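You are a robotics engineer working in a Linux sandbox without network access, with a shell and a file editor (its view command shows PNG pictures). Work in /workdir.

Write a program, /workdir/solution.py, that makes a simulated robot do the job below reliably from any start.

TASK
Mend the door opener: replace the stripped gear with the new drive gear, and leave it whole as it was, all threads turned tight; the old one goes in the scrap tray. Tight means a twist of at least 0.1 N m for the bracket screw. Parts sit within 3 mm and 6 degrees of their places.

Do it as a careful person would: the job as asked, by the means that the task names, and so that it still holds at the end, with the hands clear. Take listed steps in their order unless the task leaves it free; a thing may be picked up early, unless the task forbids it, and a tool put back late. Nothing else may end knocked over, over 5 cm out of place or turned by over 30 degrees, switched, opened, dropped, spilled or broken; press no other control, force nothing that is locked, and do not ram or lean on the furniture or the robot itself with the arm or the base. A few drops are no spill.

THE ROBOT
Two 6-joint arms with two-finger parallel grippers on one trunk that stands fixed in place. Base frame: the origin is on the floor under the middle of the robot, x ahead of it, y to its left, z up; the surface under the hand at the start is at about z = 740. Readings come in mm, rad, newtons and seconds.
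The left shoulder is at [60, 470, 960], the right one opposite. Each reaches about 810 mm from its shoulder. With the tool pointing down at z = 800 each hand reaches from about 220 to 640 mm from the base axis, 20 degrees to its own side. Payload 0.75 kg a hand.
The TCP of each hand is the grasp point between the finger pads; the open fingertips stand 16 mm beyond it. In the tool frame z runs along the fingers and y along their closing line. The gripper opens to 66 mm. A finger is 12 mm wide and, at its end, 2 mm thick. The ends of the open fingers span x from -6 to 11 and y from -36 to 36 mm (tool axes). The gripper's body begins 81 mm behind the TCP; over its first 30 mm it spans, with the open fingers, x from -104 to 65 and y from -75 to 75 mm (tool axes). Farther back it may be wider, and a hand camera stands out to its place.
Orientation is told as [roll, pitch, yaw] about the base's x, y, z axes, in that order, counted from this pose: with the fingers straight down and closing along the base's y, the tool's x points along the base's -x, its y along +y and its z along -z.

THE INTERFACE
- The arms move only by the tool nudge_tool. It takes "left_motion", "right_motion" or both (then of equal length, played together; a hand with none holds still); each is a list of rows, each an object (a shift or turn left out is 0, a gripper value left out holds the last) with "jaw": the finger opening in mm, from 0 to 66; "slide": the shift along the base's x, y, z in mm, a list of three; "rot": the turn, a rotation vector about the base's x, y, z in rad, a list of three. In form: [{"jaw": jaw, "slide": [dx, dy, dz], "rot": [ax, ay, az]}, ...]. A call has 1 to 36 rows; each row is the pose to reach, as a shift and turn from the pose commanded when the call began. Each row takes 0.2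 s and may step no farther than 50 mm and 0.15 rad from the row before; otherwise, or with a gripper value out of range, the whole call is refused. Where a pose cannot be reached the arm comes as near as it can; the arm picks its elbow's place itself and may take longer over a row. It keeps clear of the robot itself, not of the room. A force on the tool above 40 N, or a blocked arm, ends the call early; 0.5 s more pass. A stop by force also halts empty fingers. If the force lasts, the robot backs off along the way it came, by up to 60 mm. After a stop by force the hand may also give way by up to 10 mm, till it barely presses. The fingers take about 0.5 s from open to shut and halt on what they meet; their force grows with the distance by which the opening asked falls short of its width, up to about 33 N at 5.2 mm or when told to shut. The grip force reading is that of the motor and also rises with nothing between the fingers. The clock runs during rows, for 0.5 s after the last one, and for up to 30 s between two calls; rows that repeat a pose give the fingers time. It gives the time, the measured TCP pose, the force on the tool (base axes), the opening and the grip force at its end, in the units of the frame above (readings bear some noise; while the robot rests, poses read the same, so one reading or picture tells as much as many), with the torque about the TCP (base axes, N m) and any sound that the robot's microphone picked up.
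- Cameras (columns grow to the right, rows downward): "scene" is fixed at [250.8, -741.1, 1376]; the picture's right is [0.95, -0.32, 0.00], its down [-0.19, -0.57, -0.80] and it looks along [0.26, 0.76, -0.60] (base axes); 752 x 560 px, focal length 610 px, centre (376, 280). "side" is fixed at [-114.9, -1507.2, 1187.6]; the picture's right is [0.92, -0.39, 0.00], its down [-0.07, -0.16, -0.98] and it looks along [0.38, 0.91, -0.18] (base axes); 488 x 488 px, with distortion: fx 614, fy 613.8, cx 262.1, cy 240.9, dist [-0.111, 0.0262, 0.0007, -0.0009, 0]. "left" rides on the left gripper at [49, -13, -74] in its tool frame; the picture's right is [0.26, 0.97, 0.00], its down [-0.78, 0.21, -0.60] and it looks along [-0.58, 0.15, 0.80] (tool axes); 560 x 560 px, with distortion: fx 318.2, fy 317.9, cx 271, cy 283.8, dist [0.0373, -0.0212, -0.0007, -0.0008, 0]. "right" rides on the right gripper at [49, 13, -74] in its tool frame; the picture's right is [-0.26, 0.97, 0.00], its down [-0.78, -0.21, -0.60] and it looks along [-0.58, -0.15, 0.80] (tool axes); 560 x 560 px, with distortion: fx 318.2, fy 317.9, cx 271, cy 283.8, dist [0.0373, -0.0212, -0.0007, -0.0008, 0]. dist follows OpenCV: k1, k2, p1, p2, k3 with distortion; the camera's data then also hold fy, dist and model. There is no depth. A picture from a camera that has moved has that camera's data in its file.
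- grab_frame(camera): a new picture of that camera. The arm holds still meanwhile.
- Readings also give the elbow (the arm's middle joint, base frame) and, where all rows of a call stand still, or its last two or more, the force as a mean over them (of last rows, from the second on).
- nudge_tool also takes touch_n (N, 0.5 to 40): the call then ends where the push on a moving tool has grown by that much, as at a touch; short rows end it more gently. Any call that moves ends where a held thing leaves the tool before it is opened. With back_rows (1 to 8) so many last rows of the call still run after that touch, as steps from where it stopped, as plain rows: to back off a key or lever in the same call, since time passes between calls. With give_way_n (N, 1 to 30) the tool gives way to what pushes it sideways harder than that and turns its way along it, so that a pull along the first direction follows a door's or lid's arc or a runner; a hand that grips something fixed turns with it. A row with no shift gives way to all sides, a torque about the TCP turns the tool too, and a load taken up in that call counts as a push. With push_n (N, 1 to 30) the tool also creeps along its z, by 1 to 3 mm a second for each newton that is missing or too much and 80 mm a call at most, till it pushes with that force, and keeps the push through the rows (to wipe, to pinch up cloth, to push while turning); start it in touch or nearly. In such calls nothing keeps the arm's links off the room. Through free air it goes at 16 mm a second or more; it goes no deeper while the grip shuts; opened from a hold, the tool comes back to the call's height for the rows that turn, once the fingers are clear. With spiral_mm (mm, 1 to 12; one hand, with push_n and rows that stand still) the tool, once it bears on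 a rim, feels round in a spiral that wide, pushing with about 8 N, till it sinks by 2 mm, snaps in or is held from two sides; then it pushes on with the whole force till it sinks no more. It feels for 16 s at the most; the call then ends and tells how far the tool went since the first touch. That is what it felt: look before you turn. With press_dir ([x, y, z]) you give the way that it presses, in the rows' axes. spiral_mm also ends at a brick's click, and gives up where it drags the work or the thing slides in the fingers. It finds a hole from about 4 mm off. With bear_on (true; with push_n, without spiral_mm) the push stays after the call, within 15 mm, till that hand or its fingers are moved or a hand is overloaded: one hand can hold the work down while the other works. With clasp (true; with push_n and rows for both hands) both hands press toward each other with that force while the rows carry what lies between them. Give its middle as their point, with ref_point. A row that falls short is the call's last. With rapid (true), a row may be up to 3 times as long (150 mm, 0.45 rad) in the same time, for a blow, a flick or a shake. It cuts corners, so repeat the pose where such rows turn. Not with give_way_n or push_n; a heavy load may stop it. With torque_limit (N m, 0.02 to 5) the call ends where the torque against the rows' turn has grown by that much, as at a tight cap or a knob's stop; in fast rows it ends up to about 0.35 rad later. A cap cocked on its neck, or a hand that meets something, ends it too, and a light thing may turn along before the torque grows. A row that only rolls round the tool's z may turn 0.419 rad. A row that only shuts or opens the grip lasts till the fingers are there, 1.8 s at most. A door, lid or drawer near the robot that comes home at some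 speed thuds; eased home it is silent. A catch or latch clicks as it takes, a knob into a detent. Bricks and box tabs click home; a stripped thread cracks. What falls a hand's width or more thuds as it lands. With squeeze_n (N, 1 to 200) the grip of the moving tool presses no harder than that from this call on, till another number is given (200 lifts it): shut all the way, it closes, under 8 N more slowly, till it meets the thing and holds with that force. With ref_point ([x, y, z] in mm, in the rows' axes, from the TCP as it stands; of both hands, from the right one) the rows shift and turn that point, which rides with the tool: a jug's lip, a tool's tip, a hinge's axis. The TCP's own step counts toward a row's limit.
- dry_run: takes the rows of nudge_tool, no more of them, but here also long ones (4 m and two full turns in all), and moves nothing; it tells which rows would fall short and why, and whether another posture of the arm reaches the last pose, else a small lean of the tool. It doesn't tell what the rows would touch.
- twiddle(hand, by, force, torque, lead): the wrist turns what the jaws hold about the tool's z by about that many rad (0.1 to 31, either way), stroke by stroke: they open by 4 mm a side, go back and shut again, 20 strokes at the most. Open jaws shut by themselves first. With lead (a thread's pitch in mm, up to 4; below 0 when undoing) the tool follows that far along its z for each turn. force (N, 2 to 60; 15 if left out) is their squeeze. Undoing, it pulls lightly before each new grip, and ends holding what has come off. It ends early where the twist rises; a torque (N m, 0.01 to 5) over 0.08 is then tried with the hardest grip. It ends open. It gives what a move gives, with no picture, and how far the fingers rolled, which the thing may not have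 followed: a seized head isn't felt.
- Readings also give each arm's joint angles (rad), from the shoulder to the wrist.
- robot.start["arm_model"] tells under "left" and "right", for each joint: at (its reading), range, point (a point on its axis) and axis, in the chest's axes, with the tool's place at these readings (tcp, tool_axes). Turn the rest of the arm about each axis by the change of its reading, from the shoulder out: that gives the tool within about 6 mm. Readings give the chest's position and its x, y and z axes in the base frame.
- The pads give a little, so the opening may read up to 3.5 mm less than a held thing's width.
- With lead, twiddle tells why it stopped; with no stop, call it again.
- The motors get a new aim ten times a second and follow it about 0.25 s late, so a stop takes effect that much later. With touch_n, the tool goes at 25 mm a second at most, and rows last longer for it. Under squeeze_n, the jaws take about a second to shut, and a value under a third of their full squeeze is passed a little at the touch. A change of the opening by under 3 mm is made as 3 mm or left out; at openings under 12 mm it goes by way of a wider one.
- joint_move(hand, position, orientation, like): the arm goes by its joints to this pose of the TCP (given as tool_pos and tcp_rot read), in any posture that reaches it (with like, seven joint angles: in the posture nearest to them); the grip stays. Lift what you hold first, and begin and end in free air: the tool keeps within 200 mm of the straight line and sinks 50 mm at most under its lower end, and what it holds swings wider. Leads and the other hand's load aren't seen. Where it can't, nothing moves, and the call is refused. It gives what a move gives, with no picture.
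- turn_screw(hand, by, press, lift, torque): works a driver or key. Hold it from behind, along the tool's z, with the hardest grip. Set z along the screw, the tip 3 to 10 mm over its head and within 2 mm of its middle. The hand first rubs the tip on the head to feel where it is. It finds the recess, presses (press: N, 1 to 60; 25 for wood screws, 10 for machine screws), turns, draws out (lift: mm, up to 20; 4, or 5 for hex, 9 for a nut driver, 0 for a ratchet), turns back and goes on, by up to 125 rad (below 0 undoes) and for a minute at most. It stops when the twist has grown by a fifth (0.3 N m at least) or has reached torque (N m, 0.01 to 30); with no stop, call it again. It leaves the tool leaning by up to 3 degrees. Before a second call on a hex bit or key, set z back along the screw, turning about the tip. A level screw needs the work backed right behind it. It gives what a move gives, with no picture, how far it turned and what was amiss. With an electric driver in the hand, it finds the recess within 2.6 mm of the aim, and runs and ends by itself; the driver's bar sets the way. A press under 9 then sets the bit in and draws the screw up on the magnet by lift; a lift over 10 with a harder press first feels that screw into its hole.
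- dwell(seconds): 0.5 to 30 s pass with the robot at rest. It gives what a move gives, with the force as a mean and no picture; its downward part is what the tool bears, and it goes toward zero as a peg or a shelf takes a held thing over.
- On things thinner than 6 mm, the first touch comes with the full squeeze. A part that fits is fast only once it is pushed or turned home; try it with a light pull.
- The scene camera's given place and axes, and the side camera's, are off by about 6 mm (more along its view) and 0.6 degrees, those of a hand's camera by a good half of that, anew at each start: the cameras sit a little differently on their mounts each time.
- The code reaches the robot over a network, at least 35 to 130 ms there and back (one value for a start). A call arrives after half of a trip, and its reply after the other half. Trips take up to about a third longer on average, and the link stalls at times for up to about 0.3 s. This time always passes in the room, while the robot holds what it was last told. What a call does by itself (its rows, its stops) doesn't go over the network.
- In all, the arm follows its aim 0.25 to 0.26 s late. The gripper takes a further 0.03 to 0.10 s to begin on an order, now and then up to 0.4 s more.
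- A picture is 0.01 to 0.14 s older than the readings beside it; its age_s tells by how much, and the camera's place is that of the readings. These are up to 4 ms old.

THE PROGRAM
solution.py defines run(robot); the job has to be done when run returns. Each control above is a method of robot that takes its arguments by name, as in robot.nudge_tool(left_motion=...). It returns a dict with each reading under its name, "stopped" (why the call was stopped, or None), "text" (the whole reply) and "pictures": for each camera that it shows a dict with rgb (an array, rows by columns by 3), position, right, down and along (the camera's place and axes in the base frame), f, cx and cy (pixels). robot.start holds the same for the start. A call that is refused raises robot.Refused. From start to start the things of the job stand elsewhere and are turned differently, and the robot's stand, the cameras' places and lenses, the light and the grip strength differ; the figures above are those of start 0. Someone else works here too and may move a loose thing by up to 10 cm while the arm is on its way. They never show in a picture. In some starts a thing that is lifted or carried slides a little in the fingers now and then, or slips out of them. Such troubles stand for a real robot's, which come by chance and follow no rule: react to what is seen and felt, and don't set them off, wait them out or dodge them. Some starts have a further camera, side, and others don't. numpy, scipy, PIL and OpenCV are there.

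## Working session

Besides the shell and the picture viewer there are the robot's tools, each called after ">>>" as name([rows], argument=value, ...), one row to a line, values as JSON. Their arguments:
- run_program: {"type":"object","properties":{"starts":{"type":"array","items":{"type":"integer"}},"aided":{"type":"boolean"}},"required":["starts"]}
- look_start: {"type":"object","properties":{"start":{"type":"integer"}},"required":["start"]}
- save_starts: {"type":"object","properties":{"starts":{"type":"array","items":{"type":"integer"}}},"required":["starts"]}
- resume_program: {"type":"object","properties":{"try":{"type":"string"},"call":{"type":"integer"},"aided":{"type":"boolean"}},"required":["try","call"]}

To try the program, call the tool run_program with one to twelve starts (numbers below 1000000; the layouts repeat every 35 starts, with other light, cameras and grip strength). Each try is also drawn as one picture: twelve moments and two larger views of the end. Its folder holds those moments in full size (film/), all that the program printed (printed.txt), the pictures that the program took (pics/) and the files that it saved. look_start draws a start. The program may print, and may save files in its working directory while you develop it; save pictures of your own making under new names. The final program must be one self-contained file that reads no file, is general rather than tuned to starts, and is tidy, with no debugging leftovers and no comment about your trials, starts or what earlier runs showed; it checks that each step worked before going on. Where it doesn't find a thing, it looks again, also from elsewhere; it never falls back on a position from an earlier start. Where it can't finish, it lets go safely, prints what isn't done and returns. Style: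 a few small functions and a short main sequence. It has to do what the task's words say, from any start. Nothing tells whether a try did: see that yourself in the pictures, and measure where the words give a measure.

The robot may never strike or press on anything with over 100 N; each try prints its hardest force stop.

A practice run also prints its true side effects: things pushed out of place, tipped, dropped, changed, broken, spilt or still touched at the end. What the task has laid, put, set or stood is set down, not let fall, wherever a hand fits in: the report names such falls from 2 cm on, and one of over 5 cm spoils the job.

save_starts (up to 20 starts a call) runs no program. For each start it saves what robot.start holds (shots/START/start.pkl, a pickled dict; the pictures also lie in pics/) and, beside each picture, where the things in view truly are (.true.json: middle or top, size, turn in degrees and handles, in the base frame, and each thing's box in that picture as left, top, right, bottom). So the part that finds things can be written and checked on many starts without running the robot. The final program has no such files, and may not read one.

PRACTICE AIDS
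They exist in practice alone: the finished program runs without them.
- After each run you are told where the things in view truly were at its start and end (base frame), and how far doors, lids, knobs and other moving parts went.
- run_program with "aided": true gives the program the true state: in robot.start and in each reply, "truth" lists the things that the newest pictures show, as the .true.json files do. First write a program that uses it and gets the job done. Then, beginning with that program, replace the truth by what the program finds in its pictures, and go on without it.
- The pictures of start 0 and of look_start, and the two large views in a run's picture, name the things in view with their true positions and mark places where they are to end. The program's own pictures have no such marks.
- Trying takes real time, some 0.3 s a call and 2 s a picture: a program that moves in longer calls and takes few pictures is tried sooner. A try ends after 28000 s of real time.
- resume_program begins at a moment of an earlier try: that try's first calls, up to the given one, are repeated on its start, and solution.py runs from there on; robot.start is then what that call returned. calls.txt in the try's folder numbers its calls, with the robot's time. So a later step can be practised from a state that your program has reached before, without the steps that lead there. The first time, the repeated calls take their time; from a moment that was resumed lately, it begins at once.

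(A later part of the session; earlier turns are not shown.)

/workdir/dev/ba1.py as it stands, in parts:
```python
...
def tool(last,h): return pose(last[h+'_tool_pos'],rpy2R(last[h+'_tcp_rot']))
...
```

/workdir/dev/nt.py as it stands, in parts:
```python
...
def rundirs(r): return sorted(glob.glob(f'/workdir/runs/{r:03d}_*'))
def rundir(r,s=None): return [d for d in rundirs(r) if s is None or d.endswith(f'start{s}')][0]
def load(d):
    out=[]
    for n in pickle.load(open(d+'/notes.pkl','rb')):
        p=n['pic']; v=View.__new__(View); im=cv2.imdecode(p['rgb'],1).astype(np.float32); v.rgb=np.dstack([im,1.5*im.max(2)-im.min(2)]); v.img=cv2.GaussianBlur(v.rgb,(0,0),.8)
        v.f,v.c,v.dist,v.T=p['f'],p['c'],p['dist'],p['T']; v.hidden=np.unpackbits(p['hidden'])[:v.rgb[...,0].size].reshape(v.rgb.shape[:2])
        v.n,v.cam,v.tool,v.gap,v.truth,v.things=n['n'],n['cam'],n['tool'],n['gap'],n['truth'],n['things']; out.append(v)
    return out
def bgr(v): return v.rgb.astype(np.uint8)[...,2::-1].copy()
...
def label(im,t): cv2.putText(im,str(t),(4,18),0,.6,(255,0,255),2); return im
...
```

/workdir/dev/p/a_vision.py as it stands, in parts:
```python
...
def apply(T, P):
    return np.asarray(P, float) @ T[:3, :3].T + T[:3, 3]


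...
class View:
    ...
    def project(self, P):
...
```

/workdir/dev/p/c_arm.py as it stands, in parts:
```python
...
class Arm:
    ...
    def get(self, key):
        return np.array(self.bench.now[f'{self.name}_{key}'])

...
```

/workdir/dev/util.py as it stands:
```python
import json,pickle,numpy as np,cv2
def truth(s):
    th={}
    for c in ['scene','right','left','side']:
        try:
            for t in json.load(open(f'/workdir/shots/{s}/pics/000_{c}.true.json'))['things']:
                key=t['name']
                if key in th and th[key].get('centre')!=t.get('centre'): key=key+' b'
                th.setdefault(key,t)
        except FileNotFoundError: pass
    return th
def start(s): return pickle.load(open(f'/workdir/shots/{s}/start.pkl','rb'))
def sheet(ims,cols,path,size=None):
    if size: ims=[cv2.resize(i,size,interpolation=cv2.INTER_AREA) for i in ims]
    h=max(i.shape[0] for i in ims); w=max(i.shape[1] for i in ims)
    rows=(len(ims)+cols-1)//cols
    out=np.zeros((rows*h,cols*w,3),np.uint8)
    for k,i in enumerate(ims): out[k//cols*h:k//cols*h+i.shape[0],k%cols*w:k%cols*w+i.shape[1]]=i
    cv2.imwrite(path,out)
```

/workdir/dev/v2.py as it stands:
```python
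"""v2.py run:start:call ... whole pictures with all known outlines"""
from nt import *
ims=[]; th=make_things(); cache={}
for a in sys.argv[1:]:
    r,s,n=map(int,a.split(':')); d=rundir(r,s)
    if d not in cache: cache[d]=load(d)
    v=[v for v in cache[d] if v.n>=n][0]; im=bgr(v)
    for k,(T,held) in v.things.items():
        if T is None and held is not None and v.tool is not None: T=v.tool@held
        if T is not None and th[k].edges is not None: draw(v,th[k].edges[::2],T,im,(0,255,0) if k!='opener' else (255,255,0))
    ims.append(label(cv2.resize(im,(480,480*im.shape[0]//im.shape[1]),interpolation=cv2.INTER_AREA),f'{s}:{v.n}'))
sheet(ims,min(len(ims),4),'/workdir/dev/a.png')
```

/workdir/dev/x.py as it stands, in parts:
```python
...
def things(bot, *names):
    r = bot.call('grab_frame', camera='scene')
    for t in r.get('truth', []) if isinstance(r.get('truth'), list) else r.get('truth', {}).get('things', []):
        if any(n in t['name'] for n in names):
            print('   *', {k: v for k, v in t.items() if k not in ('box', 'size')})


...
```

```bash
cd /workdir/runs; for s in 3 10 15 11; do echo == $s; sed -n '/## 12/,$p' 050_start$s/say.txt | sed '/Traceback/,$d' | grep -v "route\|locate\|lower\|pinpoint" | cut -c1-130; done
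```

```text
== 3
 372   718 ## 12 take the screwdriver
 376   728 block [ 0.6  -1.12  0.54] 0.72
 376   728    * cross screwdriver [352.0, -187.0, 848.0] -95.00 86
 376   728    * screw block [334.0, -126.0, 775.0] -77.00 0
 376   728 driver [  3.67   3.46 195.  ]
 379   736 pinched [0.41 0.12 0.01] 22.6 [0.5 0.5 4.8]
 380   740 lifted [-1.62 -1.27 84.53] 22.6 [ 1.5  0.2 -5.4]
 380   740 ## 13 tighten the right screw
 384   746 dark [236.7   44.61] [10 12 97] 0.43888754
 384   746 tip [ 58.04   0.91 119.51] [439.36  -9.26 833.53]
 384   746    * cross screwdriver [452.0, -1.0, 936.0] -2.00 88
 384   746 lean 0.00 0.00
 387   749 over [-0.84 -1.11  3.55]
 388   750 down [-0.37  0.61  0.64]
 390   752    0.90 [-0.3   0.72  0.49] [  6.32 -10.48   5.9 ] 0.10 22.6 [-139.0]
 392   753    0.79 [-0.21  0.67  0.48] [ 1.   -3.02  3.7 ] 0.08 22.6 [-139.0]
 394   755    0.68 [-0.32  0.86  0.67] [ 7.49 -8.32  4.7 ] 0.10 22.6 [-139.0]
 396   757    0.56 [-0.16  0.73  0.59] [ 6.67 -5.02  3.4 ] 0.05 22.6 [-139.0]
 398   759    0.45 [0.15 0.68 0.44] [ 8.88 -5.27  4.6 ] 0.09 22.6 [-139.0]
 400   761    0.34 [0.13 1.03 0.6 ] [ 0.71 -0.49 -1.6 ] -0.03 22.6 [-139.0]
 402   762    0.22 [0.34 1.08 0.47] [-2.19  0.36  4.8 ] -0.02 22.6 [-139.0]
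 404   764    0.11 [1.12 2.16 0.3 ] [ 3.28 -1.21 10.5 ] 0.01 22.6 [-139.0]
 406   766    0.00 [1.5  2.06 0.53] [-0.79  0.65  7.5 ] 0.03 22.6 [-139.0]
 408   768    -0.11 [1.51 1.76 0.46] [-5.51 -0.36  2.9 ] 0.00 22.6 [-139.0]
 410   770    -0.22 [ 1.86  1.83 -0.37] [-7.07 -2.11  3.7 ] 0.00 22.6 [-138.0]
 412   772    -0.34 [ 1.86  1.37 -0.39] [-7.52 -3.5   3.3 ] 0.06 22.6 [-138.0]
 414   774    -0.45 [ 2.02  1.19 -0.51] [-7.02 -4.9   1.5 ] 0.09 22.6 [-140.0]
 416   776    -0.56 [ 2.22  1.03 -0.43] [-6.01 -5.06  2.5 ] 0.16 22.6 [-146.0]
 418   778    -0.67 [ 2.11  0.79 -0.6 ] [-4.64 -7.4   2.6 ] 0.27 22.6 [-151.0]
 420   779    -0.79 [ 2.51  0.28 -0.56] [-5.66 -8.59  4.1 ] 0.31 22.6 [-157.0]
 422   781    -0.90 [ 2.68  0.12 -0.62] [-3.76 -9.36  1.7 ] 0.44 22.6 [-164.0]
 423   784 ## 14 tighten the left screw
 429   794 dark [266.7   59.68] [  9  15 121] 0.4669153
 429   794 tip [ 47.89  13.56 123.02] [422.98 112.45 837.61]
 429   794    * cross screwdriver [436.0, 90.0, 937.0] 48.00 74
 429   794 lean 0.25 0.21
 432   798 over [-0.67  1.56  5.54]
 433   800 down [-0.01 -0.18 -1.22]
 435   801    0.90 [ 3.2   2.04 -3.36] [ 1.63 -3.15  6.03] 0.05 22.6 [-117.0]
 437   803    0.79 [ 3.61  1.94 -2.87] [-7.41  9.3   4.1 ] -0.01 22.6 [-117.0]
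 439   805    0.68 [ 3.25  1.45 -2.31] [11.44 -9.15 -2.35] 0.08 22.6 [-117.0]
 441   807    0.56 [ 4.01  2.33 -2.06] [ 4.95 -4.62  5.43] 0.04 22.6 [-117.0]
 443   809    0.45 [ 4.3   1.97 -1.52] [13.95 -7.58 -0.72] 0.09 22.6 [-117.0]
 445   811    0.34 [ 3.78  1.03 -1.1 ] [ 9.57 -3.94  8.31] 0.01 22.6 [-117.0]
 447   813    0.22 [ 4.72  1.14 -0.98] [-9.7   2.23  3.24] 0.04 22.6 [-117.0]
 449   815    0.11 [ 4.86  0.65 -0.66] [-9.46  0.07  4.46] 0.01 22.6 [-117.0]
 451   816    0.00 [ 5.91  0.89 -0.03] [-0.92 -0.62  6.33] 0.01 22.6 [-117.0]
 453   818    -0.11 [5.24 1.88 0.48] [-7.17 -2.35  4.52] 0.07 22.6 [-117.0]
 455   820    -0.22 [5.15 1.64 1.04] [ 1.07 -0.52  6.56] 0.02 22.6 [-117.0]
 457   822    -0.34 [7.22 2.14 1.5 ] [11.    3.77  7.66] 0.01 22.6 [-117.0]
 459   824    -0.45 [7.92 1.26 1.56] [5.78 0.67 9.3 ] -0.00 22.6 [-117.0]
 461   825    -0.56 [9.8  0.77 2.39] [6.94 3.69 7.32] 0.09 22.6 [-117.0]
 463   827    -0.67 [7.49 2.71 2.95] [-5.7  -7.46  6.38] 0.05 22.6 [-117.0]
 465   828    -0.79 [9.21 1.46 3.41] [-3.78 -7.8   5.87] 0.06 22.6 [-117.0]
 467   829    -0.90 [10.47  0.27  3.34] [-3.96 -9.24  6.27] 0.09 22.6 [-117.0]
 472   837 dark [297.73  82.14] [  9  25 166] 0.3877144
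 476   840 dark [299.6   85.01] [ 5 26 88] 0.43096602
== 10
 375   719 ## 12 take the screwdriver
 379   728 block [-4.1   6.05  3.02] 0.63
 379   728    * cross screwdriver [335.0, -335.0, 848.0] -112.00 86
 379   728    * screw block [337.0, -271.0, 775.0] -94.00 0
 379   728 driver [  4.49   1.05 195.  ]
 383   737 pinched [-0.6  -0.73 -0.56] 22.7 [1.5 0.9 0. ]
 384   741 lifted [-1.92 -2.01 84.22] 22.7 [ 0.6  0.8 -5.9]
 384   741 ## 13 tighten the right screw
 388   747 dark [257.48  74.77] [10 10 81] 0.5028249
 388   747 tip [ 47.82   1.19 123.79] [397.8  -35.83 834.45]
 388   747    * cross screwdriver [403.0, -45.0, 936.0] 55.00 87
 388   747 lean 0.00 0.00
 391   750 over [-1.63 -1.78  3.95]
 392   752 down [0.93 0.53 1.88]
 394   753    0.90 [0.67 1.66 1.33] [-0.35 -0.64 11.5 ] 0.00 22.7 [-156.0]
 396   754    0.79 [0.48 1.44 1.22] [ 3.88 -5.59  5.6 ] 0.01 22.7 [-156.0]
 398   756    0.68 [0.62 1.52 1.1 ] [ 2.69 -2.51  4.4 ] 0.00 22.7 [-156.0]
 400   758    0.56 [0.97 1.55 1.09] [ 0.61 -0.03  5.1 ] 0.00 22.7 [-156.0]
 402   760    0.45 [1.31 3.82 0.88] [ 1.46 -1.   13.6 ] 0.05 22.7 [-156.0]
 404   762    0.34 [1.68 3.93 0.93] [ 0.68 -1.04  7.2 ] -0.03 22.7 [-156.0]
 406   764    0.22 [2.44 3.72 0.79] [ 5.27 -0.58 11.7 ] 0.01 22.4 [-156.0]
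 408   765    0.11 [3.16 3.85 0.78] [ 1.33 -0.23 11.3 ] 0.02 22.4 [-156.0]
 410   767    0.00 [3.69 3.58 0.82] [ 4.47  0.49 12.6 ] -0.02 22.4 [-156.0]
 412   769    -0.11 [3.84 3.09 0.99] [-0.21 -0.35  7.1 ] 0.04 22.4 [-156.0]
 414   771    -0.22 [4.57 2.75 1.18] [-3.58 -1.11  8.2 ] 0.02 22.4 [-156.0]
 416   773    -0.34 [5.   2.59 1.2 ] [-2.13 -3.39 10.9 ] -0.01 22.4 [-156.0]
 418   775    -0.45 [5.09 1.97 1.26] [-2.37 -2.85  6.3 ] 0.01 22.4 [-156.0]
 420   777    -0.56 [5.31 1.54 0.24] [-4.28 -4.97  6.8 ] 0.03 22.4 [-156.0]
 422   779    -0.67 [5.18 1.13 0.19] [-1.01 -3.98  7.6 ] 0.09 22.4 [-156.0]
 424   781    -0.79 [5.72 0.48 0.17] [-2.35 -6.58  7.1 ] 0.14 22.4 [-158.0]
 426   783    -0.90 [ 5.74 -0.1   0.25] [-0.39 -5.3   7.5 ] 0.23 22.4 [-163.0]
 431   791 dark [260.19  88.48] [ 9  9 62] 0.5304996
 431   791 tip [ 41.36   0.78 125.99] [399.36 -36.27 837.64]
 431   791    * cross screwdriver [403.0, -44.0, 939.0] 38.00 86
 431   791 lean 0.00 0.00
 434   794 over [0.5  0.04 5.77]
 435   796 down [3.22 2.46 2.81]
 437   797    0.90 [3.5  2.55 2.69] [ 1.34 -3.08 14.5 ] 0.07 22.4 [-164.0]
 439   798    0.79 [3.65 2.76 2.89] [ 6.08 -7.45  4.8 ] 0.05 22.4 [-164.0]
 441   800    0.68 [4.19 3.13 2.9 ] [ 8.48 -6.93  4.  ] 0.03 22.4 [-164.0]
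 443   802    0.56 [4.31 3.33 2.91] [ 7.69 -5.9   6.1 ] 0.08 22.4 [-164.0]
 445   804    0.45 [4.86 3.8  2.83] [ 6.89 -3.26 10.7 ] 0.06 22.4 [-164.0]
 447   806    0.34 [5.14 4.12 2.88] [ 7.54 -3.42  9.6 ] 0.06 22.4 [-164.0]
 449   808    0.22 [5.31 4.27 2.74] [ 5.25 -1.7  13.1 ] 0.06 22.4 [-164.0]
 451   810    0.11 [ 5.2   2.02 -0.95] [-3.02  0.11  4.  ] 0.00 22.4 [-164.0]
 453   812    0.00 [ 5.3   1.95 -0.92] [ 7.28 -0.47 10.  ] 0.00 22.4 [-164.0]
 455   813    -0.11 [ 4.94  1.77 -0.86] [ 5.87 -0.22  8.6 ] -0.02 22.4 [-164.0]
 457   815    -0.22 [ 5.02  1.66 -1.19] [ 2.52 -0.86  8.3 ] 0.01 22.4 [-164.0]
 459   817    -0.34 [ 4.96  1.75 -1.08] [4.41 0.06 8.2 ] 0.00 22.4 [-164.0]
 461   819    -0.45 [ 4.88  1.75 -1.07] [-2.08 -1.55  4.  ] 0.00 22.4 [-164.0]
 463   820    -0.56 [ 5.01  1.85 -0.95] [-3.63 -3.71  2.5 ] 0.03 22.4 [-164.0]
 465   822    -0.67 [ 5.1   1.69 -0.88] [-3.07 -5.35  4.4 ] 0.04 22.4 [-164.0]
 467   823    -0.79 [ 5.36  1.72 -0.85] [-3.57 -4.93  4.8 ] 0.04 22.4 [-164.0]
 469   825    -0.90 [ 5.23  1.5  -0.78] [ 0.11 -5.7   2.3 ] 0.03 22.4 [-164.0]
 474   833 dark [261.52  94.97] [10  9 65] 0.54391736
 474   833 tip [ 38.18   0.62 126.94] [401.85 -38.22 838.98]
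 474   833    * cross screwdriver [405.0, -45.0, 941.0] 27.00 86
 474   833 lean 0.00 0.00
 477   836 over [1.76 1.07 6.52]
 478   838 down [1.91 1.19 2.6 ]
 480   839    0.90 [2.38 1.4  2.47] [ 2.66 -3.59 12.1 ] 0.04 22.4 [-164.0]
 482   840    0.79 [2.83 1.64 2.58] [ 4.85 -6.89  6.1 ] 0.04 22.4 [-164.0]
 484   842    0.68 [3.3 1.9 2.5] [-2.8  0.7 12.1] 0.02 22.4 [-164.0]
 486   844    0.56 [3.9  2.29 2.93] [ 3.63 -4.52 10.6 ] 0.03 22.4 [-164.0]
 488   846    0.45 [4.22 2.5  2.97] [ 6.35 -3.58  9.6 ] 0.05 22.4 [-164.0]
 490   848    0.34 [4.59 2.15 3.13] [ 1.98 -1.43 10.7 ] 0.00 22.4 [-164.0]
 492   849    0.22 [5.44 3.18 2.61] [ 4.66 -2.3  14.5 ] -0.02 22.4 [-164.0]
 494   851    0.11 [ 6.66  1.5  -0.78] [ 5.28 -1.64  7.1 ] -0.04 22.4 [-164.0]
 496   853    0.00 [ 6.77  1.06 -0.85] [ 2.03 -1.58  8.5 ] 0.01 22.4 [-164.0]
 498   855    -0.11 [ 6.83  0.67 -0.8 ] [0.35 0.07 5.3 ] 0.02 22.4 [-164.0]
 500   857    -0.22 [ 6.85 -0.24 -0.63] [ 0.29 -1.89  6.9 ] 0.02 22.4 [-164.0]
 502   859    -0.34 [ 6.59 -0.93 -0.54] [-3.14 -2.75  5.6 ] 0.02 22.4 [-164.0]
 504   861    -0.45 [ 6.45 -1.48 -0.52] [-2.18 -3.61  5.8 ] 0.04 22.4 [-164.0]
 506   863    -0.56 [ 6.29 -1.94 -0.61] [-1.66 -3.87  6.6 ] 0.04 22.4 [-164.0]
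 508   865    -0.67 [ 6.29 -2.27 -0.59] [-3.76 -6.22  5.  ] 0.09 22.4 [-164.0]
 510   867    -0.79 [ 6.42 -2.53 -0.67] [-4.02 -8.21  6.7 ] 0.03 22.4 [-164.0]
 512   869    -0.90 [ 6.57 -2.8  -0.62] [-4.27 -8.31  7.9 ] 0.05 22.4 [-164.0]
 517   877 dark [262.02  97.57] [ 9  8 53] 0.5812206
 517   877 tip [ 36.87   0.53 127.31] [400.65 -41.4  838.94]
 517   877    * cross screwdriver [403.0, -46.0, 941.0] 10.00 86
 517   877 lean 0.00 0.00
 520   880 over [0.46 0.51 7.25]
 521   882 down [1.57 0.31 1.02]
 523   883    0.90 [1.77 0.28 0.99] [ 0.68 -1.49 14.6 ] 0.03 22.4 [-164.0]
 525   884    0.79 [1.8  0.58 0.1 ] [ 5.41 -7.08  4.1 ] 0.07 22.4 [-164.0]
 527   886    0.68 [1.75 0.65 0.02] [-0.5 -0.9  6.7] 0.17 22.4 [-164.0]
 529   888    0.56 [2.1  0.41 0.06] [ 3.35 -3.06  4.6 ] 0.31 22.4 [-169.0]
 531   890    0.45 [ 2.52  1.49 -0.11] [ 2.25 -2.26 14.5 ] 0.31 22.4 [-175.0]
 532   892 ## 14 tighten the left screw
 538   900 dark [286.22 122.01] [ 17  22 189] 0.47903913
 542   902 dark [287.11 124.26] [ 17  22 210] 0.47140378
== 15
 393   731 ## 12 take the screwdriver
 397   740 block [-4.41  0.93 -1.34] 0.89
 397   740    * cross screwdriver [404.0, -317.0, 848.0] -94.00 86
 397   740    * screw block [386.0, -256.0, 775.0] -76.00 0
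 397   740 driver [  4.68   1.15 195.  ]
 400   747 pinched [ 0.23  0.32 -1.46] 22.8 [0.6 0.3 4.4]
 401   751 lifted [-3.45 -2.52 83.49] 22.8 [ 1.9  0.7 -5.3]
 401   751 ## 13 tighten the right screw
 405   756 dark [245.02  32.8 ] [ 11  15 112] 0.4855287
 405   756 tip [ 56.3   -0.34 120.31] [396.55  -1.72 834.84]
 405   756    * cross screwdriver [402.0, 1.0, 939.0] -4.00 87
 405   756 lean 0.00 0.00
 407   758 over [1.03 0.61 5.18]
 408   760 down [ 0.2   1.32 -1.62]
 410   762    0.90 [ 0.37  1.39 -1.65] [ 5.48 -8.52  5.7 ] 0.02 22.8 [-141.0]
 412   763    0.79 [ 0.66  1.52 -1.47] [ 5.63 -9.45  6.3 ] 0.09 22.8 [-141.0]
 414   765    0.68 [ 0.76  1.67 -1.55] [ 7.81 -7.62  4.3 ] 0.03 22.8 [-141.0]
 416   766    0.56 [ 0.88  1.63 -1.4 ] [ 8.15 -7.22  3.7 ] 0.08 22.4 [-141.0]
 418   768    0.45 [ 1.1   1.55 -1.7 ] [ 8.66 -5.39  5.1 ] 0.05 22.4 [-141.0]
 420   770    0.34 [ 1.17  1.2  -1.83] [ 3.04 -0.77 -0.5 ] -0.06 22.8 [-141.0]
 422   772    0.22 [ 1.81  1.99 -1.69] [ 3.54 -1.98  8.  ] 0.00 22.4 [-141.0]
 424   774    0.11 [ 2.4   2.12 -1.52] [ 5.87 -2.1   2.7 ] 0.06 22.4 [-141.0]
 426   776    0.00 [ 3.66  3.28 -1.37] [ 4.77 -1.5  12.7 ] 0.02 22.4 [-141.0]
 428   778    -0.11 [ 3.9   2.67 -1.52] [-1.25 -0.86  8.5 ] 0.03 22.4 [-141.0]
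 430   780    -0.22 [ 3.91  1.7  -1.56] [-3.97 -2.23  6.8 ] 0.04 22.4 [-141.0]
 432   782    -0.34 [ 3.96  1.45 -2.43] [-7.01 -3.39  4.8 ] -0.04 22.4 [-141.0]
 434   784    -0.45 [ 3.98  1.19 -2.39] [-0.87 -1.8   7.6 ] 0.01 22.4 [-141.0]
 436   786    -0.56 [ 4.44  0.58 -2.34] [-5.25 -5.75  6.  ] 0.14 22.4 [-142.0]
 438   788    -0.67 [ 4.06 -0.05 -2.33] [-6.52 -7.73  5.9 ] 0.27 22.4 [-147.0]
 440   790    -0.79 [ 4.07 -0.34 -2.31] [-5.22 -8.48  5.1 ] 0.33 22.4 [-153.0]
 442   792    -0.90 [ 3.93 -0.73 -2.32] [-3.64 -7.03  7.4 ] 0.30 22.4 [-159.0]
 447   800 dark [245.87  28.43] [ 11  13 104] 0.5201552
 447   800 tip [ 57.75   0.59 119.65] [399.18  -1.34 834.2 ]
 447   800    * cross screwdriver [405.0, 2.0, 939.0] -19.00 88
 447   800 lean 0.00 0.00
 450   803 over [-0.1  -0.68  5.29]
 451   805 down [ 0.35  1.69 -0.94]
 453   806    0.90 [-0.38  1.62 -2.48] [ 4.63 -8.59  6.9 ] 0.11 22.4 [-159.0]
 455   807    0.79 [-0.02  1.57 -2.4 ] [ 6.86 -9.96  2.  ] 0.11 22.4 [-159.0]
 457   809    0.68 [-0.17  1.56 -2.54] [ 6.39 -8.14  3.9 ] 0.27 22.4 [-160.0]
 459   811    0.56 [ 0.27  2.09 -2.63] [ 6.21 -4.93  1.4 ] 0.43 22.4 [-164.0]
 461   813    0.45 [ 0.32  2.13 -2.19] [ 5.29 -5.27  0.5 ] 0.49 22.4 [-170.0]
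 462   815 ## 14 tighten the left screw
 468   823 dark [271.46  59.15] [ 19  24 241] 0.42537355
 472   825 dark [246.    27.43] [ 11  11 101] 0.4641052
 472   825 tip [ 58.09   0.78 119.49] [394.47 116.03 835.86]
 472   825    * cross screwdriver [389.0, 98.0, 938.0] 50.00 77
 472   825 lean 0.22 0.11
 475   828 over [-0.19  0.55  8.11]
 476   830 down [2.56 1.83 2.06]
 478   831    0.90 [2.68 1.96 0.59] [-0.83  2.8   7.68] 0.04 22.4 [-115.0]
 480   833    0.79 [3.06 1.72 0.98] [-3.52  4.67  7.12] -0.04 22.4 [-115.0]
 482   835    0.68 [4.38 3.65 1.02] [ 6.59 -7.81  8.73] 0.06 22.4 [-115.0]
 484   837    0.56 [4.5  3.86 0.98] [ 0.58 -1.14  5.5 ] -0.08 22.4 [-115.0]
 486   839    0.45 [4.17 3.43 0.88] [14.84 -8.25  1.45] 0.03 22.4 [-115.0]
 488   841    0.34 [4.64 3.04 1.01] [ 9.57 -4.34  5.69] 0.04 22.4 [-115.0]
 490   843    0.22 [3.61 1.05 0.63] [-5.09  1.19  4.96] -0.02 22.4 [-115.0]
 492   845    0.11 [3.74 0.78 0.76] [-6.74  0.02  5.87] 0.02 22.4 [-115.0]
 494   847    0.00 [4.24 2.27 1.07] [-4.51 -0.16  5.63] -0.01 22.4 [-115.0]
 496   849    -0.11 [3.15 0.93 0.83] [-9.38 -0.77  3.55] 0.00 22.4 [-115.0]
 498   850    -0.22 [3.51 1.93 0.98] [11.03  2.89 10.51] -0.00 22.4 [-115.0]
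 500   852    -0.34 [2.87 1.47 0.9 ] [5.27 1.79 7.64] 0.03 22.4 [-115.0]
 502   854    -0.45 [2.47 2.2  1.03] [-9.81 -5.03  4.18] 0.02 22.4 [-115.0]
 504   856    -0.56 [3.18 4.05 0.38] [4.91 2.95 5.36] -0.01 22.4 [-115.0]
 506   857    -0.67 [ 2.15  3.63 -0.57] [-6.6  -6.53  4.73] 0.03 22.4 [-115.0]
 508   858    -0.79 [ 2.82  3.34 -3.27] [-3.22 -6.42  2.2 ] 0.06 22.4 [-115.0]
 510   859    -0.90 [ 2.65  2.94 -3.16] [ 0.66 -1.99  2.41] -0.03 22.4 [-115.0]
 515   867 dark [212.18  66.4 ] [ 5 12 50] 0.5670908
 515   867 tip [ 46.91 -21.02 122.33] [412.74 131.8  845.65]
 515   867    * cross screwdriver [391.0, 96.0, 941.0] 61.00 77
 515   867 lean 0.32 0.16
 518   870 over [-0.54  0.98  6.83]
 519   872 down [-1.34  2.48  1.48]
 521   873    0.90 [-0.31  3.98  1.54] [-2.58  4.94  9.61] 0.08 22.4 [-115.0]
 523   875    0.79 [2.98 3.5  0.82] [  7.77 -11.94   0.4 ] 0.08 22.4 [-115.0]
 525   877    0.68 [4.69 2.13 0.  ] [ 2.25 -2.38  3.23] -0.02 22.4 [-115.0]
 527   879    0.56 [ 5.27 -0.83 -1.16] [-8.72  5.46  6.24] 0.04 22.4 [-115.0]
 529   881    0.45 [ 6.52 -0.8  -1.9 ] [-6.74  3.7   8.17] -0.09 22.4 [-115.0]
 531   883    0.34 [ 6.45 -0.15 -2.61] [ 4.73 -3.95  9.51] 0.10 22.4 [-115.0]
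 533   885    0.22 [ 6.84 -1.87 -2.82] [-2.35 -0.93  5.59] -0.01 22.4 [-114.0]
 535   886    0.11 [ 6.69 -2.21 -3.37] [10.56 -3.53  2.8 ] 0.04 22.4 [-114.0]
 537   888    0.00 [ 5.7  -3.52 -4.07] [-5.38 -0.82  7.15] 0.04 22.4 [-114.0]
 539   889    -0.11 [ 4.07 -3.5  -4.49] [-8.02 -1.06  6.08] 0.01 22.4 [-114.0]
 541   890    -0.22 [ 0.23  0.63 -4.64] [15.17  2.33  1.33] 0.04 22.4 [-114.0]
 543   892    -0.34 [-0.9  -0.38 -4.92] [-7.11 -2.22  4.38] 0.01 22.4 [-114.0]
 545   894    -0.45 [ -7.05   1.23 -11.02] [-6.34 -3.12  0.89] 0.01 22.4 [-114.0]
 547   896    -0.56 [ -7.38   1.44 -12.19] [15.35  9.93 -2.46] -0.04 22.4 [-114.0]
 549   898    -0.67 [ -9.38   0.16 -12.64] [-11.26 -10.05  -0.25] -0.01 22.4 [-114.0]
 551   900    -0.79 [ -5.53  -0.02 -12.33] [-10.22 -10.69  -0.05] 0.02 22.4 [-114.0]
 553   902    -0.90 [ -5.19   0.37 -11.79] [-2.08 -4.03 -0.25] 0.02 22.4 [-114.0]
 560   914 dark [236.73  91.77] [ 19  22 243] 0.37182653
 564   916 dark [241.51  93.25] [ 11  21 124] 0.5720697
== 11
 394   746 ## 12 take the screwdriver
 398   753 block [-2.97 -0.63  0.09] 0.90
 398   753    * cross screwdriver [352.0, -446.0, 848.0] -130.00 86
 398   753    * screw block [373.0, -386.0, 775.0] -112.00 0
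 398   753 driver [  4.71  -0.69 195.  ]
 401   761 pinched [0.79 0.28 1.41] 22.6 [-0.9  0.9  5.2]
 402   765 lifted [-2.56 -1.12 85.91] 22.6 [ 0.9 -0.6 -4.9]
 402   765 ## 13 tighten the right screw
 406   771 dark [244.    45.02] [ 11  12 108] 0.42924857
 406   771 tip [ 57.97   1.17 119.54] [ 459.62 -160.75  834.7 ]
 406   771    * cross screwdriver [454.0, -151.0, 936.0] -24.00 88
 406   771 lean 0.00 0.00
 409   774 over [0.19 0.27 4.95]
 410   776 down [-0.    1.48  1.58]
 412   777    0.90 [0.62 3.24 1.44] [-0.31  1.6  12.6 ] 0.06 22.6 [-102.0]
 414   778    0.79 [0.8  3.16 1.68] [ 4.83 -5.87  5.  ] 0.06 22.6 [-102.0]
 416   780    0.68 [0.91 2.62 1.74] [ 4.35 -4.93  5.6 ] 0.09 22.6 [-101.0]
 418   782    0.56 [1.41 3.   0.61] [ 5.37 -4.02  7.7 ] 0.08 22.6 [-103.0]
 420   784    0.45 [1.46 2.89 0.74] [ 4.86 -1.96  4.5 ] 0.06 22.6 [-109.0]
 422   785    0.34 [1.77 2.66 0.95] [ 3.44 -1.48 11.5 ] 0.09 22.6 [-116.0]
 424   787    0.22 [1.83 2.65 0.82] [ 2.8  -1.07 12.1 ] 0.07 22.6 [-122.0]
 426   789    0.11 [2.58 2.89 0.57] [ 1.63  0.08 14.3 ] 0.04 22.6 [-128.0]
 428   791    0.00 [2.87 3.15 0.69] [ 1.63 -0.51 14.5 ] 0.03 22.6 [-135.0]
 430   793    -0.11 [2.88 2.36 0.71] [-2.06 -1.43 12.1 ] 0.02 22.6 [-136.0]
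 432   795    -0.22 [3.12 2.25 0.99] [-4.78 -2.17  8.5 ] 0.09 22.6 [-139.0]
 434   796    -0.34 [3.22 1.83 1.15] [-4.82 -3.01 10.7 ] 0.17 22.6 [-144.0]
 436   798    -0.45 [3.41 1.69 1.08] [-4.46 -4.04 10.6 ] 0.25 22.6 [-150.0]
 438   800    -0.56 [3.54 1.35 1.14] [-2.58 -4.56  9.7 ] 0.31 22.6 [-156.0]
 440   802    -0.67 [3.47 0.74 1.24] [-1.36 -3.41  8.2 ] 0.44 22.6 [-162.0]
 441   804 ## 14 tighten the left screw
 447   814 dark [243.33  42.55] [ 11  12 104] 0.4530937
 447   814 tip [ 58.97   1.17 119.07] [463.76 -41.43 836.49]
 447   814    * cross screwdriver [455.0, -32.0, 937.0] 3.00 87
 447   814 lean 0.00 0.00
 450   817 over [ 0.54 -0.02  6.79]
 451   819 down [ 0.22 -0.04  2.41]
 453   820    0.90 [-0.05  0.82  1.77] [ 0.99 -4.19 11.3 ] 0.04 22.6 [-146.0]
 455   821    0.79 [-0.01  0.4   2.02] [ 5.66 -6.61  7.  ] 0.07 22.6 [-146.0]
 457   823    0.68 [0.1  0.48 2.13] [ 0.81 -0.04  1.2 ] 0.03 22.6 [-146.0]
 459   825    0.56 [0.36 0.62 1.97] [ 6.85 -5.51  5.6 ] 0.06 22.6 [-146.0]
 461   826    0.45 [0.51 0.64 1.73] [ 5.75 -4.71  4.5 ] 0.09 22.6 [-146.0]
 463   828    0.34 [0.2  0.6  1.69] [-0.79  0.31  2.3 ] -0.07 22.6 [-146.0]
 465   830    0.22 [1.52 2.35 1.87] [ 1.2  -1.27 13.5 ] 0.10 22.6 [-146.0]
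 467   832    0.11 [2.06 2.48 1.76] [-1.6  -0.69  8.2 ] 0.02 22.6 [-146.0]
 469   834    0.00 [2.35 2.38 1.87] [-5.94  0.06  8.5 ] 0.01 22.6 [-146.0]
 471   836    -0.11 [2.43 2.07 2.15] [-4.89 -0.95  8.1 ] 0.01 22.6 [-146.0]
 473   838    -0.22 [2.62 1.89 1.81] [-5.28 -2.1   7.4 ] 0.02 22.6 [-146.0]
 475   840    -0.34 [2.91 1.82 0.9 ] [-3.8 -2.3  6.6] 0.06 22.6 [-146.0]
 477   841    -0.45 [2.98 1.32 0.9 ] [-6.24 -3.91  6.3 ] 0.08 22.6 [-146.0]
 479   843    -0.56 [3.06 1.05 0.92] [-5.27 -4.71  5.5 ] 0.24 22.6 [-148.0]
 481   845    -0.67 [3.05 0.62 0.79] [-2.36 -4.41  8.2 ] 0.23 22.6 [-154.0]
 483   847    -0.79 [3.07 0.2  0.78] [-5.05 -7.74  7.2 ] 0.39 22.6 [-160.0]
 485   849    -0.90 [2.99 0.18 1.07] [-2.91 -8.76  7.7 ] 0.46 22.6 [-166.0]
 486   851 ## 15 put the screwdriver back
 492   861 dark [241.79  37.21] [ 11  13 101] 0.45569453
 492   861 tip [ 61.09   1.15 118.03] [ 359.84 -446.89  846.03]
 492   861    * cross screwdriver [350.0, -446.0, 948.0] -101.00 87
 492   861 block [-1.36  1.32 -0.17] 0.33
 501   875 stood [2.47 1.13 1.07] [-5.8  1.6 16.1]
 503   881 ## 16 put the sprocket back
 503   881 choose sprocket right cost 0.00 tilt 0.00 [(array([306., -51., 742.]), np.float64(0.0), 57), (array([463., -97., 825.])
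 507   888 spot sprocket [46.38 46.8  -0.9 ] [-0.03  0.13 -0.  ] 0.71
 507   888    * chain sprocket [340.0, 0.0, 748.0] -68.00 0
```

```bash
cd /workdir/dev; cat > t5.py <<'E'
"""t5.py run:start:n,n,n ... driver tip crops"""
from nt import *
ims=[]
for a in sys.argv[1:]:
  r,s,ns=a.split(':'); V=load(rundir(int(r),int(s)))
  for v in V:
    if str(v.n) not in ns.split(','): continue
    T=v.tool@v.things['driver'][1]
    u=v.project(apply(T,(0,0,10))); x,y=(u-55).clip(0,450).astype(int); K=2.4
    big=cv2.resize(bgr(v),None,fx=K,fy=K,interpolation=cv2.INTER_CUBIC)
    [cv2.circle(big,tuple(((v.project(apply(T,(0,0,z)))+.5)*K).astype(int)),2,(0,255,0),-1) for z in (0,4.5,40)]
    ims.append(label(big[int(y*K):int(y*K)+260,int(x*K):int(x*K)+260].copy(),f'{s}:{v.n}'))
sheet(ims,min(6,len(ims)),'a.png')
E
python3 t5.py 50:10:431,437,449,453,469,474,480,492,496,512,536,538 50:3:427,429,435,451,470,472 50:15:468,472,478,494,510,515
```

```text
(no output)
```

View /workdir/dev/a.png

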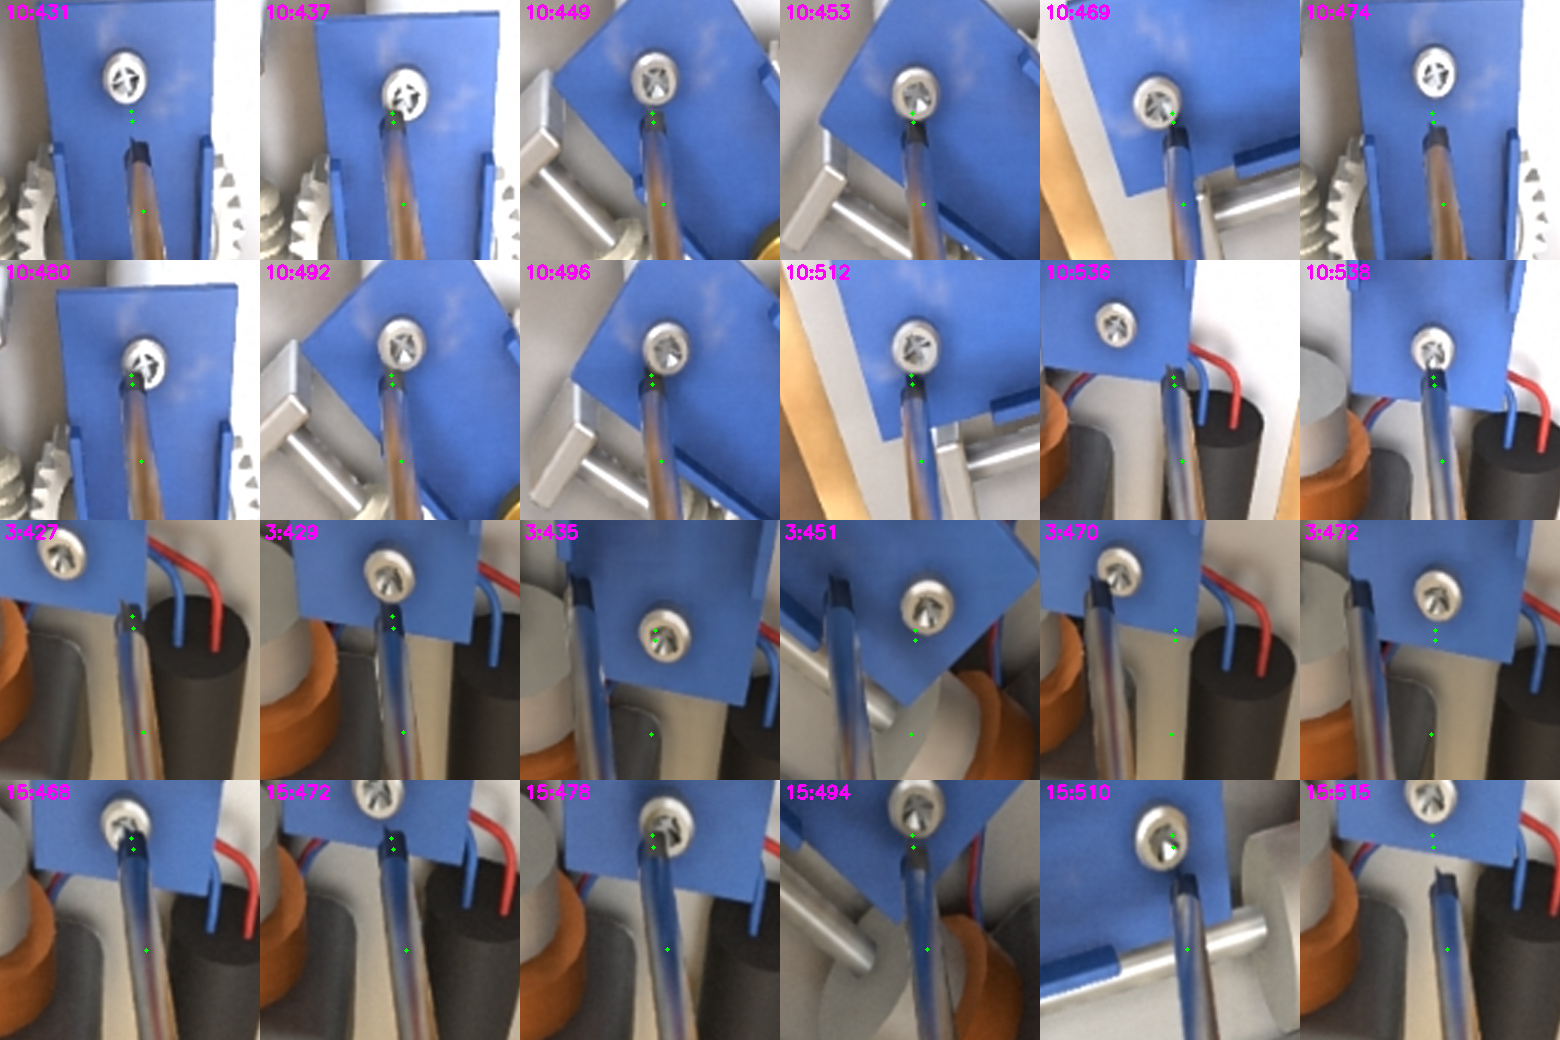

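```bash
cd /workdir/dev; cat > hist.py <<'E'
"""hist.py run [names]: jumps of things that are not near a hand"""
from nt import *
for d in rundirs(int(sys.argv[1])):
    last={}
    for i,n,kw,r in pickle.load(open(d+'/log.pkl','rb')):
        for t in r.get('truth',[]) if n=='grab_frame' else []:
            if t.get('centre') is None or t['name']=='bracket screw': continue
            c=np.array(t['centre']); k=t['name']
            if k in last and norm(c-last[k][1])>4 and (len(sys.argv)>2 and any(a in k for a in sys.argv[2:]) or abs(c[2]-last[k][1][2])<2 and c[2]<790 or k=='screw block'): print(d[-8:],k,last[k],'->',i,c)
            last[k]=i,c
E
python3 hist.py 50; grep -n "##\|bracket" ../runs/050_start11/say.txt | sed -n '/## 9/,/## 10/p' | cut -c1-150; python3 v2.py 50:1:276 50:9:198 50:0:242 50:0:246
```

```text
_start10 stripped gear (209, array([400.,  10., 789.])) -> 216 [ 635. -215.  789.]
_start11 chain sprocket (496, array([293., -48., 748.])) -> 507 [340.   0. 748.]
182: 256   483 ## 9 put the bracket back
183: 256   483 choose bracket right cost 2.70 tilt 0.00 [(array([306., -51., 756.]), np.float64(-0.01), 58), (array([463., -97., 812.]), np.float64(0.
186: 261   491 spot bracket [-0.28 -1.48  0.56] [-0.01  0.2   0.21] 0.96
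187: 261   491    * bearing bracket [293.0, -47.0, 763.0] -121.00 0
188: 261   491    * bracket screw [324.0, 3.0, 756.0] -154.00 0
189: 261   491    * bracket screw [264.0, -97.0, 756.0] -159.00 0
190: 266   497 pinched bracket [0.4  0.5  1.26] 39.7 [2.  4.7 2.2]
193: 271   506 in hand bracket [-0.61  0.03  0.42] [-0.08  0.07 -0.04] 0.95 at [464.56 -94.86 872.42] 39.7
194: 271   506    * bearing bracket [452.0, -88.0, 878.0] -90.00 1
195: 271   506    * bracket screw [452.0, -30.0, 870.0] -124.00 1
196: 271   506    * bracket screw [452.0, -146.0, 871.0] -128.00 1
205: 281   522 spot on shaft bracket [ 0.15  0.61 -0.22] [ 0.05 -0.02  0.15] 0.94
206: 281   522    * bearing bracket [451.0, -90.0, 818.0] -90.00 0
207: 281   522    * bracket screw [450.0, -32.0, 817.0] -127.00 0
208: 281   522    * bracket screw [450.0, -148.0, 817.0] -128.00 0
209: 281   522 ## 10 run in the right screw
```

View /workdir/dev/a.png

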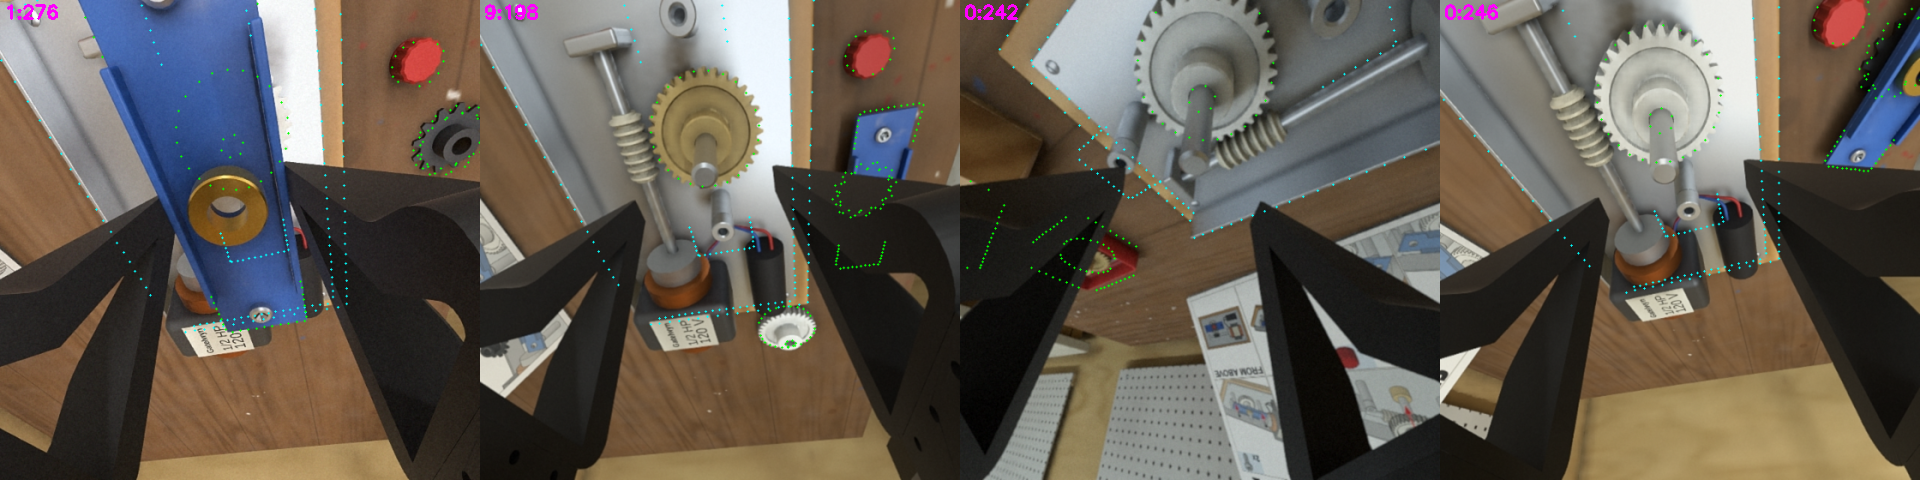

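```bash
cd /workdir/runs; sed -n '/## 10/,/## 12/p' 050_start11/say.txt | grep -v "route\|locate" | cut -c1-130 | sed 's/stopped in row//'; for s in 3 10 15; do echo $s; sed -n '/## 10/,/## 12/p' 050_start$s/say.txt | grep "stroke\|head\|##" | awk '{printf "%s ", ($3=="stroke")?$NF:(($3=="head")?"H" $(NF-2):"\n")}'; done;  for s in 0 1 3 7 9 10 11 15; do echo -n "
$s"; sed -n '/## 3 /,/## 5 /p' 050_start$s/say.txt | grep "stroke\|head\|##" | awk '{printf "%s ", ($3=="stroke")?$NF:(($3=="head")?"H" $(NF-2):"|")}'; done
```

```text
 281   522 ## 10 run in the right screw
 291   539   stroke [0.74 1.51 1.58] [0.39 1.8  0.47] [-0.7  0.2  1. ] 9.6
 296   551   stroke [0.73 0.61 1.27] [0.14 1.51 0.33] [2.  1.  3.6] 9.6
 301   562   stroke [1.08 0.47 2.  ] [0.16 1.45 0.77] [0.  0.6 2.1] 9.6
 306   574   stroke [0.96 0.14 0.7 ] [ 0.27  1.41 -0.13] [-2.6 -2.6  0.4] 9.6
 311   586   stroke [0.55 0.85 2.51] [0.15 1.44 1.47] [-2.3 -0.9  4.1] 9.0
 316   597   stroke [0.73 0.16 0.18] [ 0.03  1.24 -0.83] [1.5 1.1 1.3] 9.6
 321   610 STOPPED  18 (right hand): the held thing left the tool; the commanded pose is now the measured one [ 459.
 322   610   stroke [0.85 0.59 0.77] [-4.34  6.69  0.27] [-4.4 -3.6 -1.4] 0.0
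 326   615   head [-0.4  -0.33  0.71] 1.00 True
 326   615    * bracket screw [450.0, -32.0, 817.0] -127.00 0
 326   615    * bracket screw [450.0, -148.0, 811.0] -102.00 0
 328   617   head [-0.41 -0.18  0.4 ] 1.00 True
 328   617    * bracket screw [450.0, -32.0, 817.0] -127.00 0
 328   617    * bracket screw [450.0, -148.0, 811.0] -102.00 0
 328   617 ## 11 run in the left screw
 338   636   stroke [ 0.27 -0.09 -0.12] [-0.27  0.62 -0.34] [-4.3 -4.5  2.7] 9.6
 343   648   stroke [ 0.22 -0.26 -0.01] [-0.15  1.15 -0.25] [-5.3 -7.5  1.9] 9.6
 348   659   stroke [ 0.29 -0.05 -0.31] [-0.4   0.96 -0.16] [-6.8 -8.3 -0.1] 9.6
 353   671   stroke [1.59 0.47 2.95] [0.45 1.94 1.36] [ 0.  -0.3  1.2] 9.6
 358   682   stroke [ 0.35 -0.75  0.63] [-0.55  0.51 -0.15] [-4.8 -3.5  1.5] 9.6
 363   694   stroke [-0.1  -0.06 -0.19] [-0.22  0.51 -0.53] [-3.  -4.3  2. ] 9.6
 368   705   stroke [-1.01 -0.34 -0.35] [0.09 1.33 0.26] [5.9 5.8 7.6] 9.3
 373   715 STOPPED  10 (right hand): the held thing left the tool; the commanded pose is now the measured one [466.7
 374   716   stroke [ 0.08  0.58 -0.14] [ 4.54 -5.77 -0.09] [-0.3 -1.4 -1.1] 0.0
 376   723 STOPPED  6 (right hand): the force on the tool passed its limit at 40 N (the readings are from after the 
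 379   727   head [-0.47 -0.2   1.64] 1.00 True
 379   727    * bracket screw [450.0, -32.0, 811.0] -144.00 0
 379   727    * bracket screw [450.0, -148.0, 811.0] -102.00 0
 381   730   head [-0.53  0.18  1.08] 0.86 True
 381   730    * bracket screw [450.0, -32.0, 811.0] -144.00 0
 381   730    * bracket screw [450.0, -148.0, 811.0] -102.00 0
 387   739 STOPPED  13 (right hand): the force on the tool passed its limit at 40 N (the readings are from after the
 388   740   stroke [ 0.14  0.42 -0.41] [-5.71 -5.37 -0.1 ] [-4.7 -5.1 -0.5] 0.0
 392   744   head [-0.45 -0.18  0.57] 1.00 True
 392   744    * bracket screw [450.0, -32.0, 811.0] -146.00 0
 392   744    * bracket screw [450.0, -148.0, 811.0] -102.00 0
 394   746   head [-0.31 -0.08  0.47] 1.00 True
 394   746    * bracket screw [450.0, -32.0, 811.0] -146.00 0
 394   746    * bracket screw [450.0, -148.0, 811.0] -102.00 0
 394   746 ## 12 take the screwdriver
3

 9.3 9.6 9.3 9.6 9.3 9.3 0.0 H0.94] H1.01] 0.0 H0.24] H0.08] 
 9.6 9.6 9.6 9.6 9.6 9.6 0.0 H0.26] H-0.66] 
 10

 9.7 9.7 9.5 9.7 9.5 9.5 9.7 0.0 H] H-0.26] 
 9.7 9.7 9.7 9.7 9.7 9.7 8.6 0.0 H0.07] H] 
 15

 9.4 9.4 9.4 9.4 9.4 9.4 9.4 0.0 H1.27] H0.72] 
 9.4 9.8 9.8 9.4 9.4 9.4 0.0 H1.47] H0.01] 
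 
0| 9.0 9.5 9.5 9.5 9.5 9.5 9.5 9.5 9.5 H7.13] H7.07] | 9.5 9.5 9.5 9.8 9.5 9.5 9.5 9.5 9.5 H6.02] H6.14] | 
1| 9.1 9.6 9.7 9.6 9.7 9.7 9.7 9.7 9.7 H6.81] H6.79] | 9.6 9.6 9.7 9.8 9.7 9.7 9.7 9.6 9.6 H5.63] H6.62] | 
3| 9.6 9.6 9.6 9.6 9.6 9.6 9.6 9.6 9.6 H6.87] H6.12] | 9.0 9.6 9.6 9.3 9.6 9.6 9.6 9.6 9.6 H5.61] H6.29] | 
7| 8.2 9.5 9.5 9.5 9.5 9.5 9.5 9.5 9.5 H6.65] H6.53] H5.72] H6.33] | 9.5 9.5 9.5 9.5 9.5 9.5 9.9 9.5 9.9 H5.99] H6.83] | 
9| 9.0 9.4 9.7 9.4 9.7 9.4 9.7 9.7 9.7 H6.52] H6.32] | 9.4 9.4 9.4 9.4 9.7 9.7 9.7 9.7 9.7 H6.01] H7.07] | 
10| 8.9 9.5 9.7 9.5 9.7 9.7 9.7 9.7 9.5 H] H6.08] | 8.9 9.5 9.7 9.5 9.7 9.7 9.7 9.7 9.5 H5.54] H] | 
11| 9.0 9.6 9.6 9.6 9.6 9.6 9.6 9.6 9.6 H6.41] H6.44] | 9.0 9.0 9.6 9.6 9.6 9.6 9.6 9.6 9.6 H] H6.76] | 
15| 9.4 9.4 9.4 9.4 9.4 9.4 9.4 9.8 9.4 H6.45] H6.61] H4.86] H6.09] | 9.4 9.4 9.4 9.4 9.4 9.4 9.4 9.4 9.4 H6.68] H7.21] | 
```

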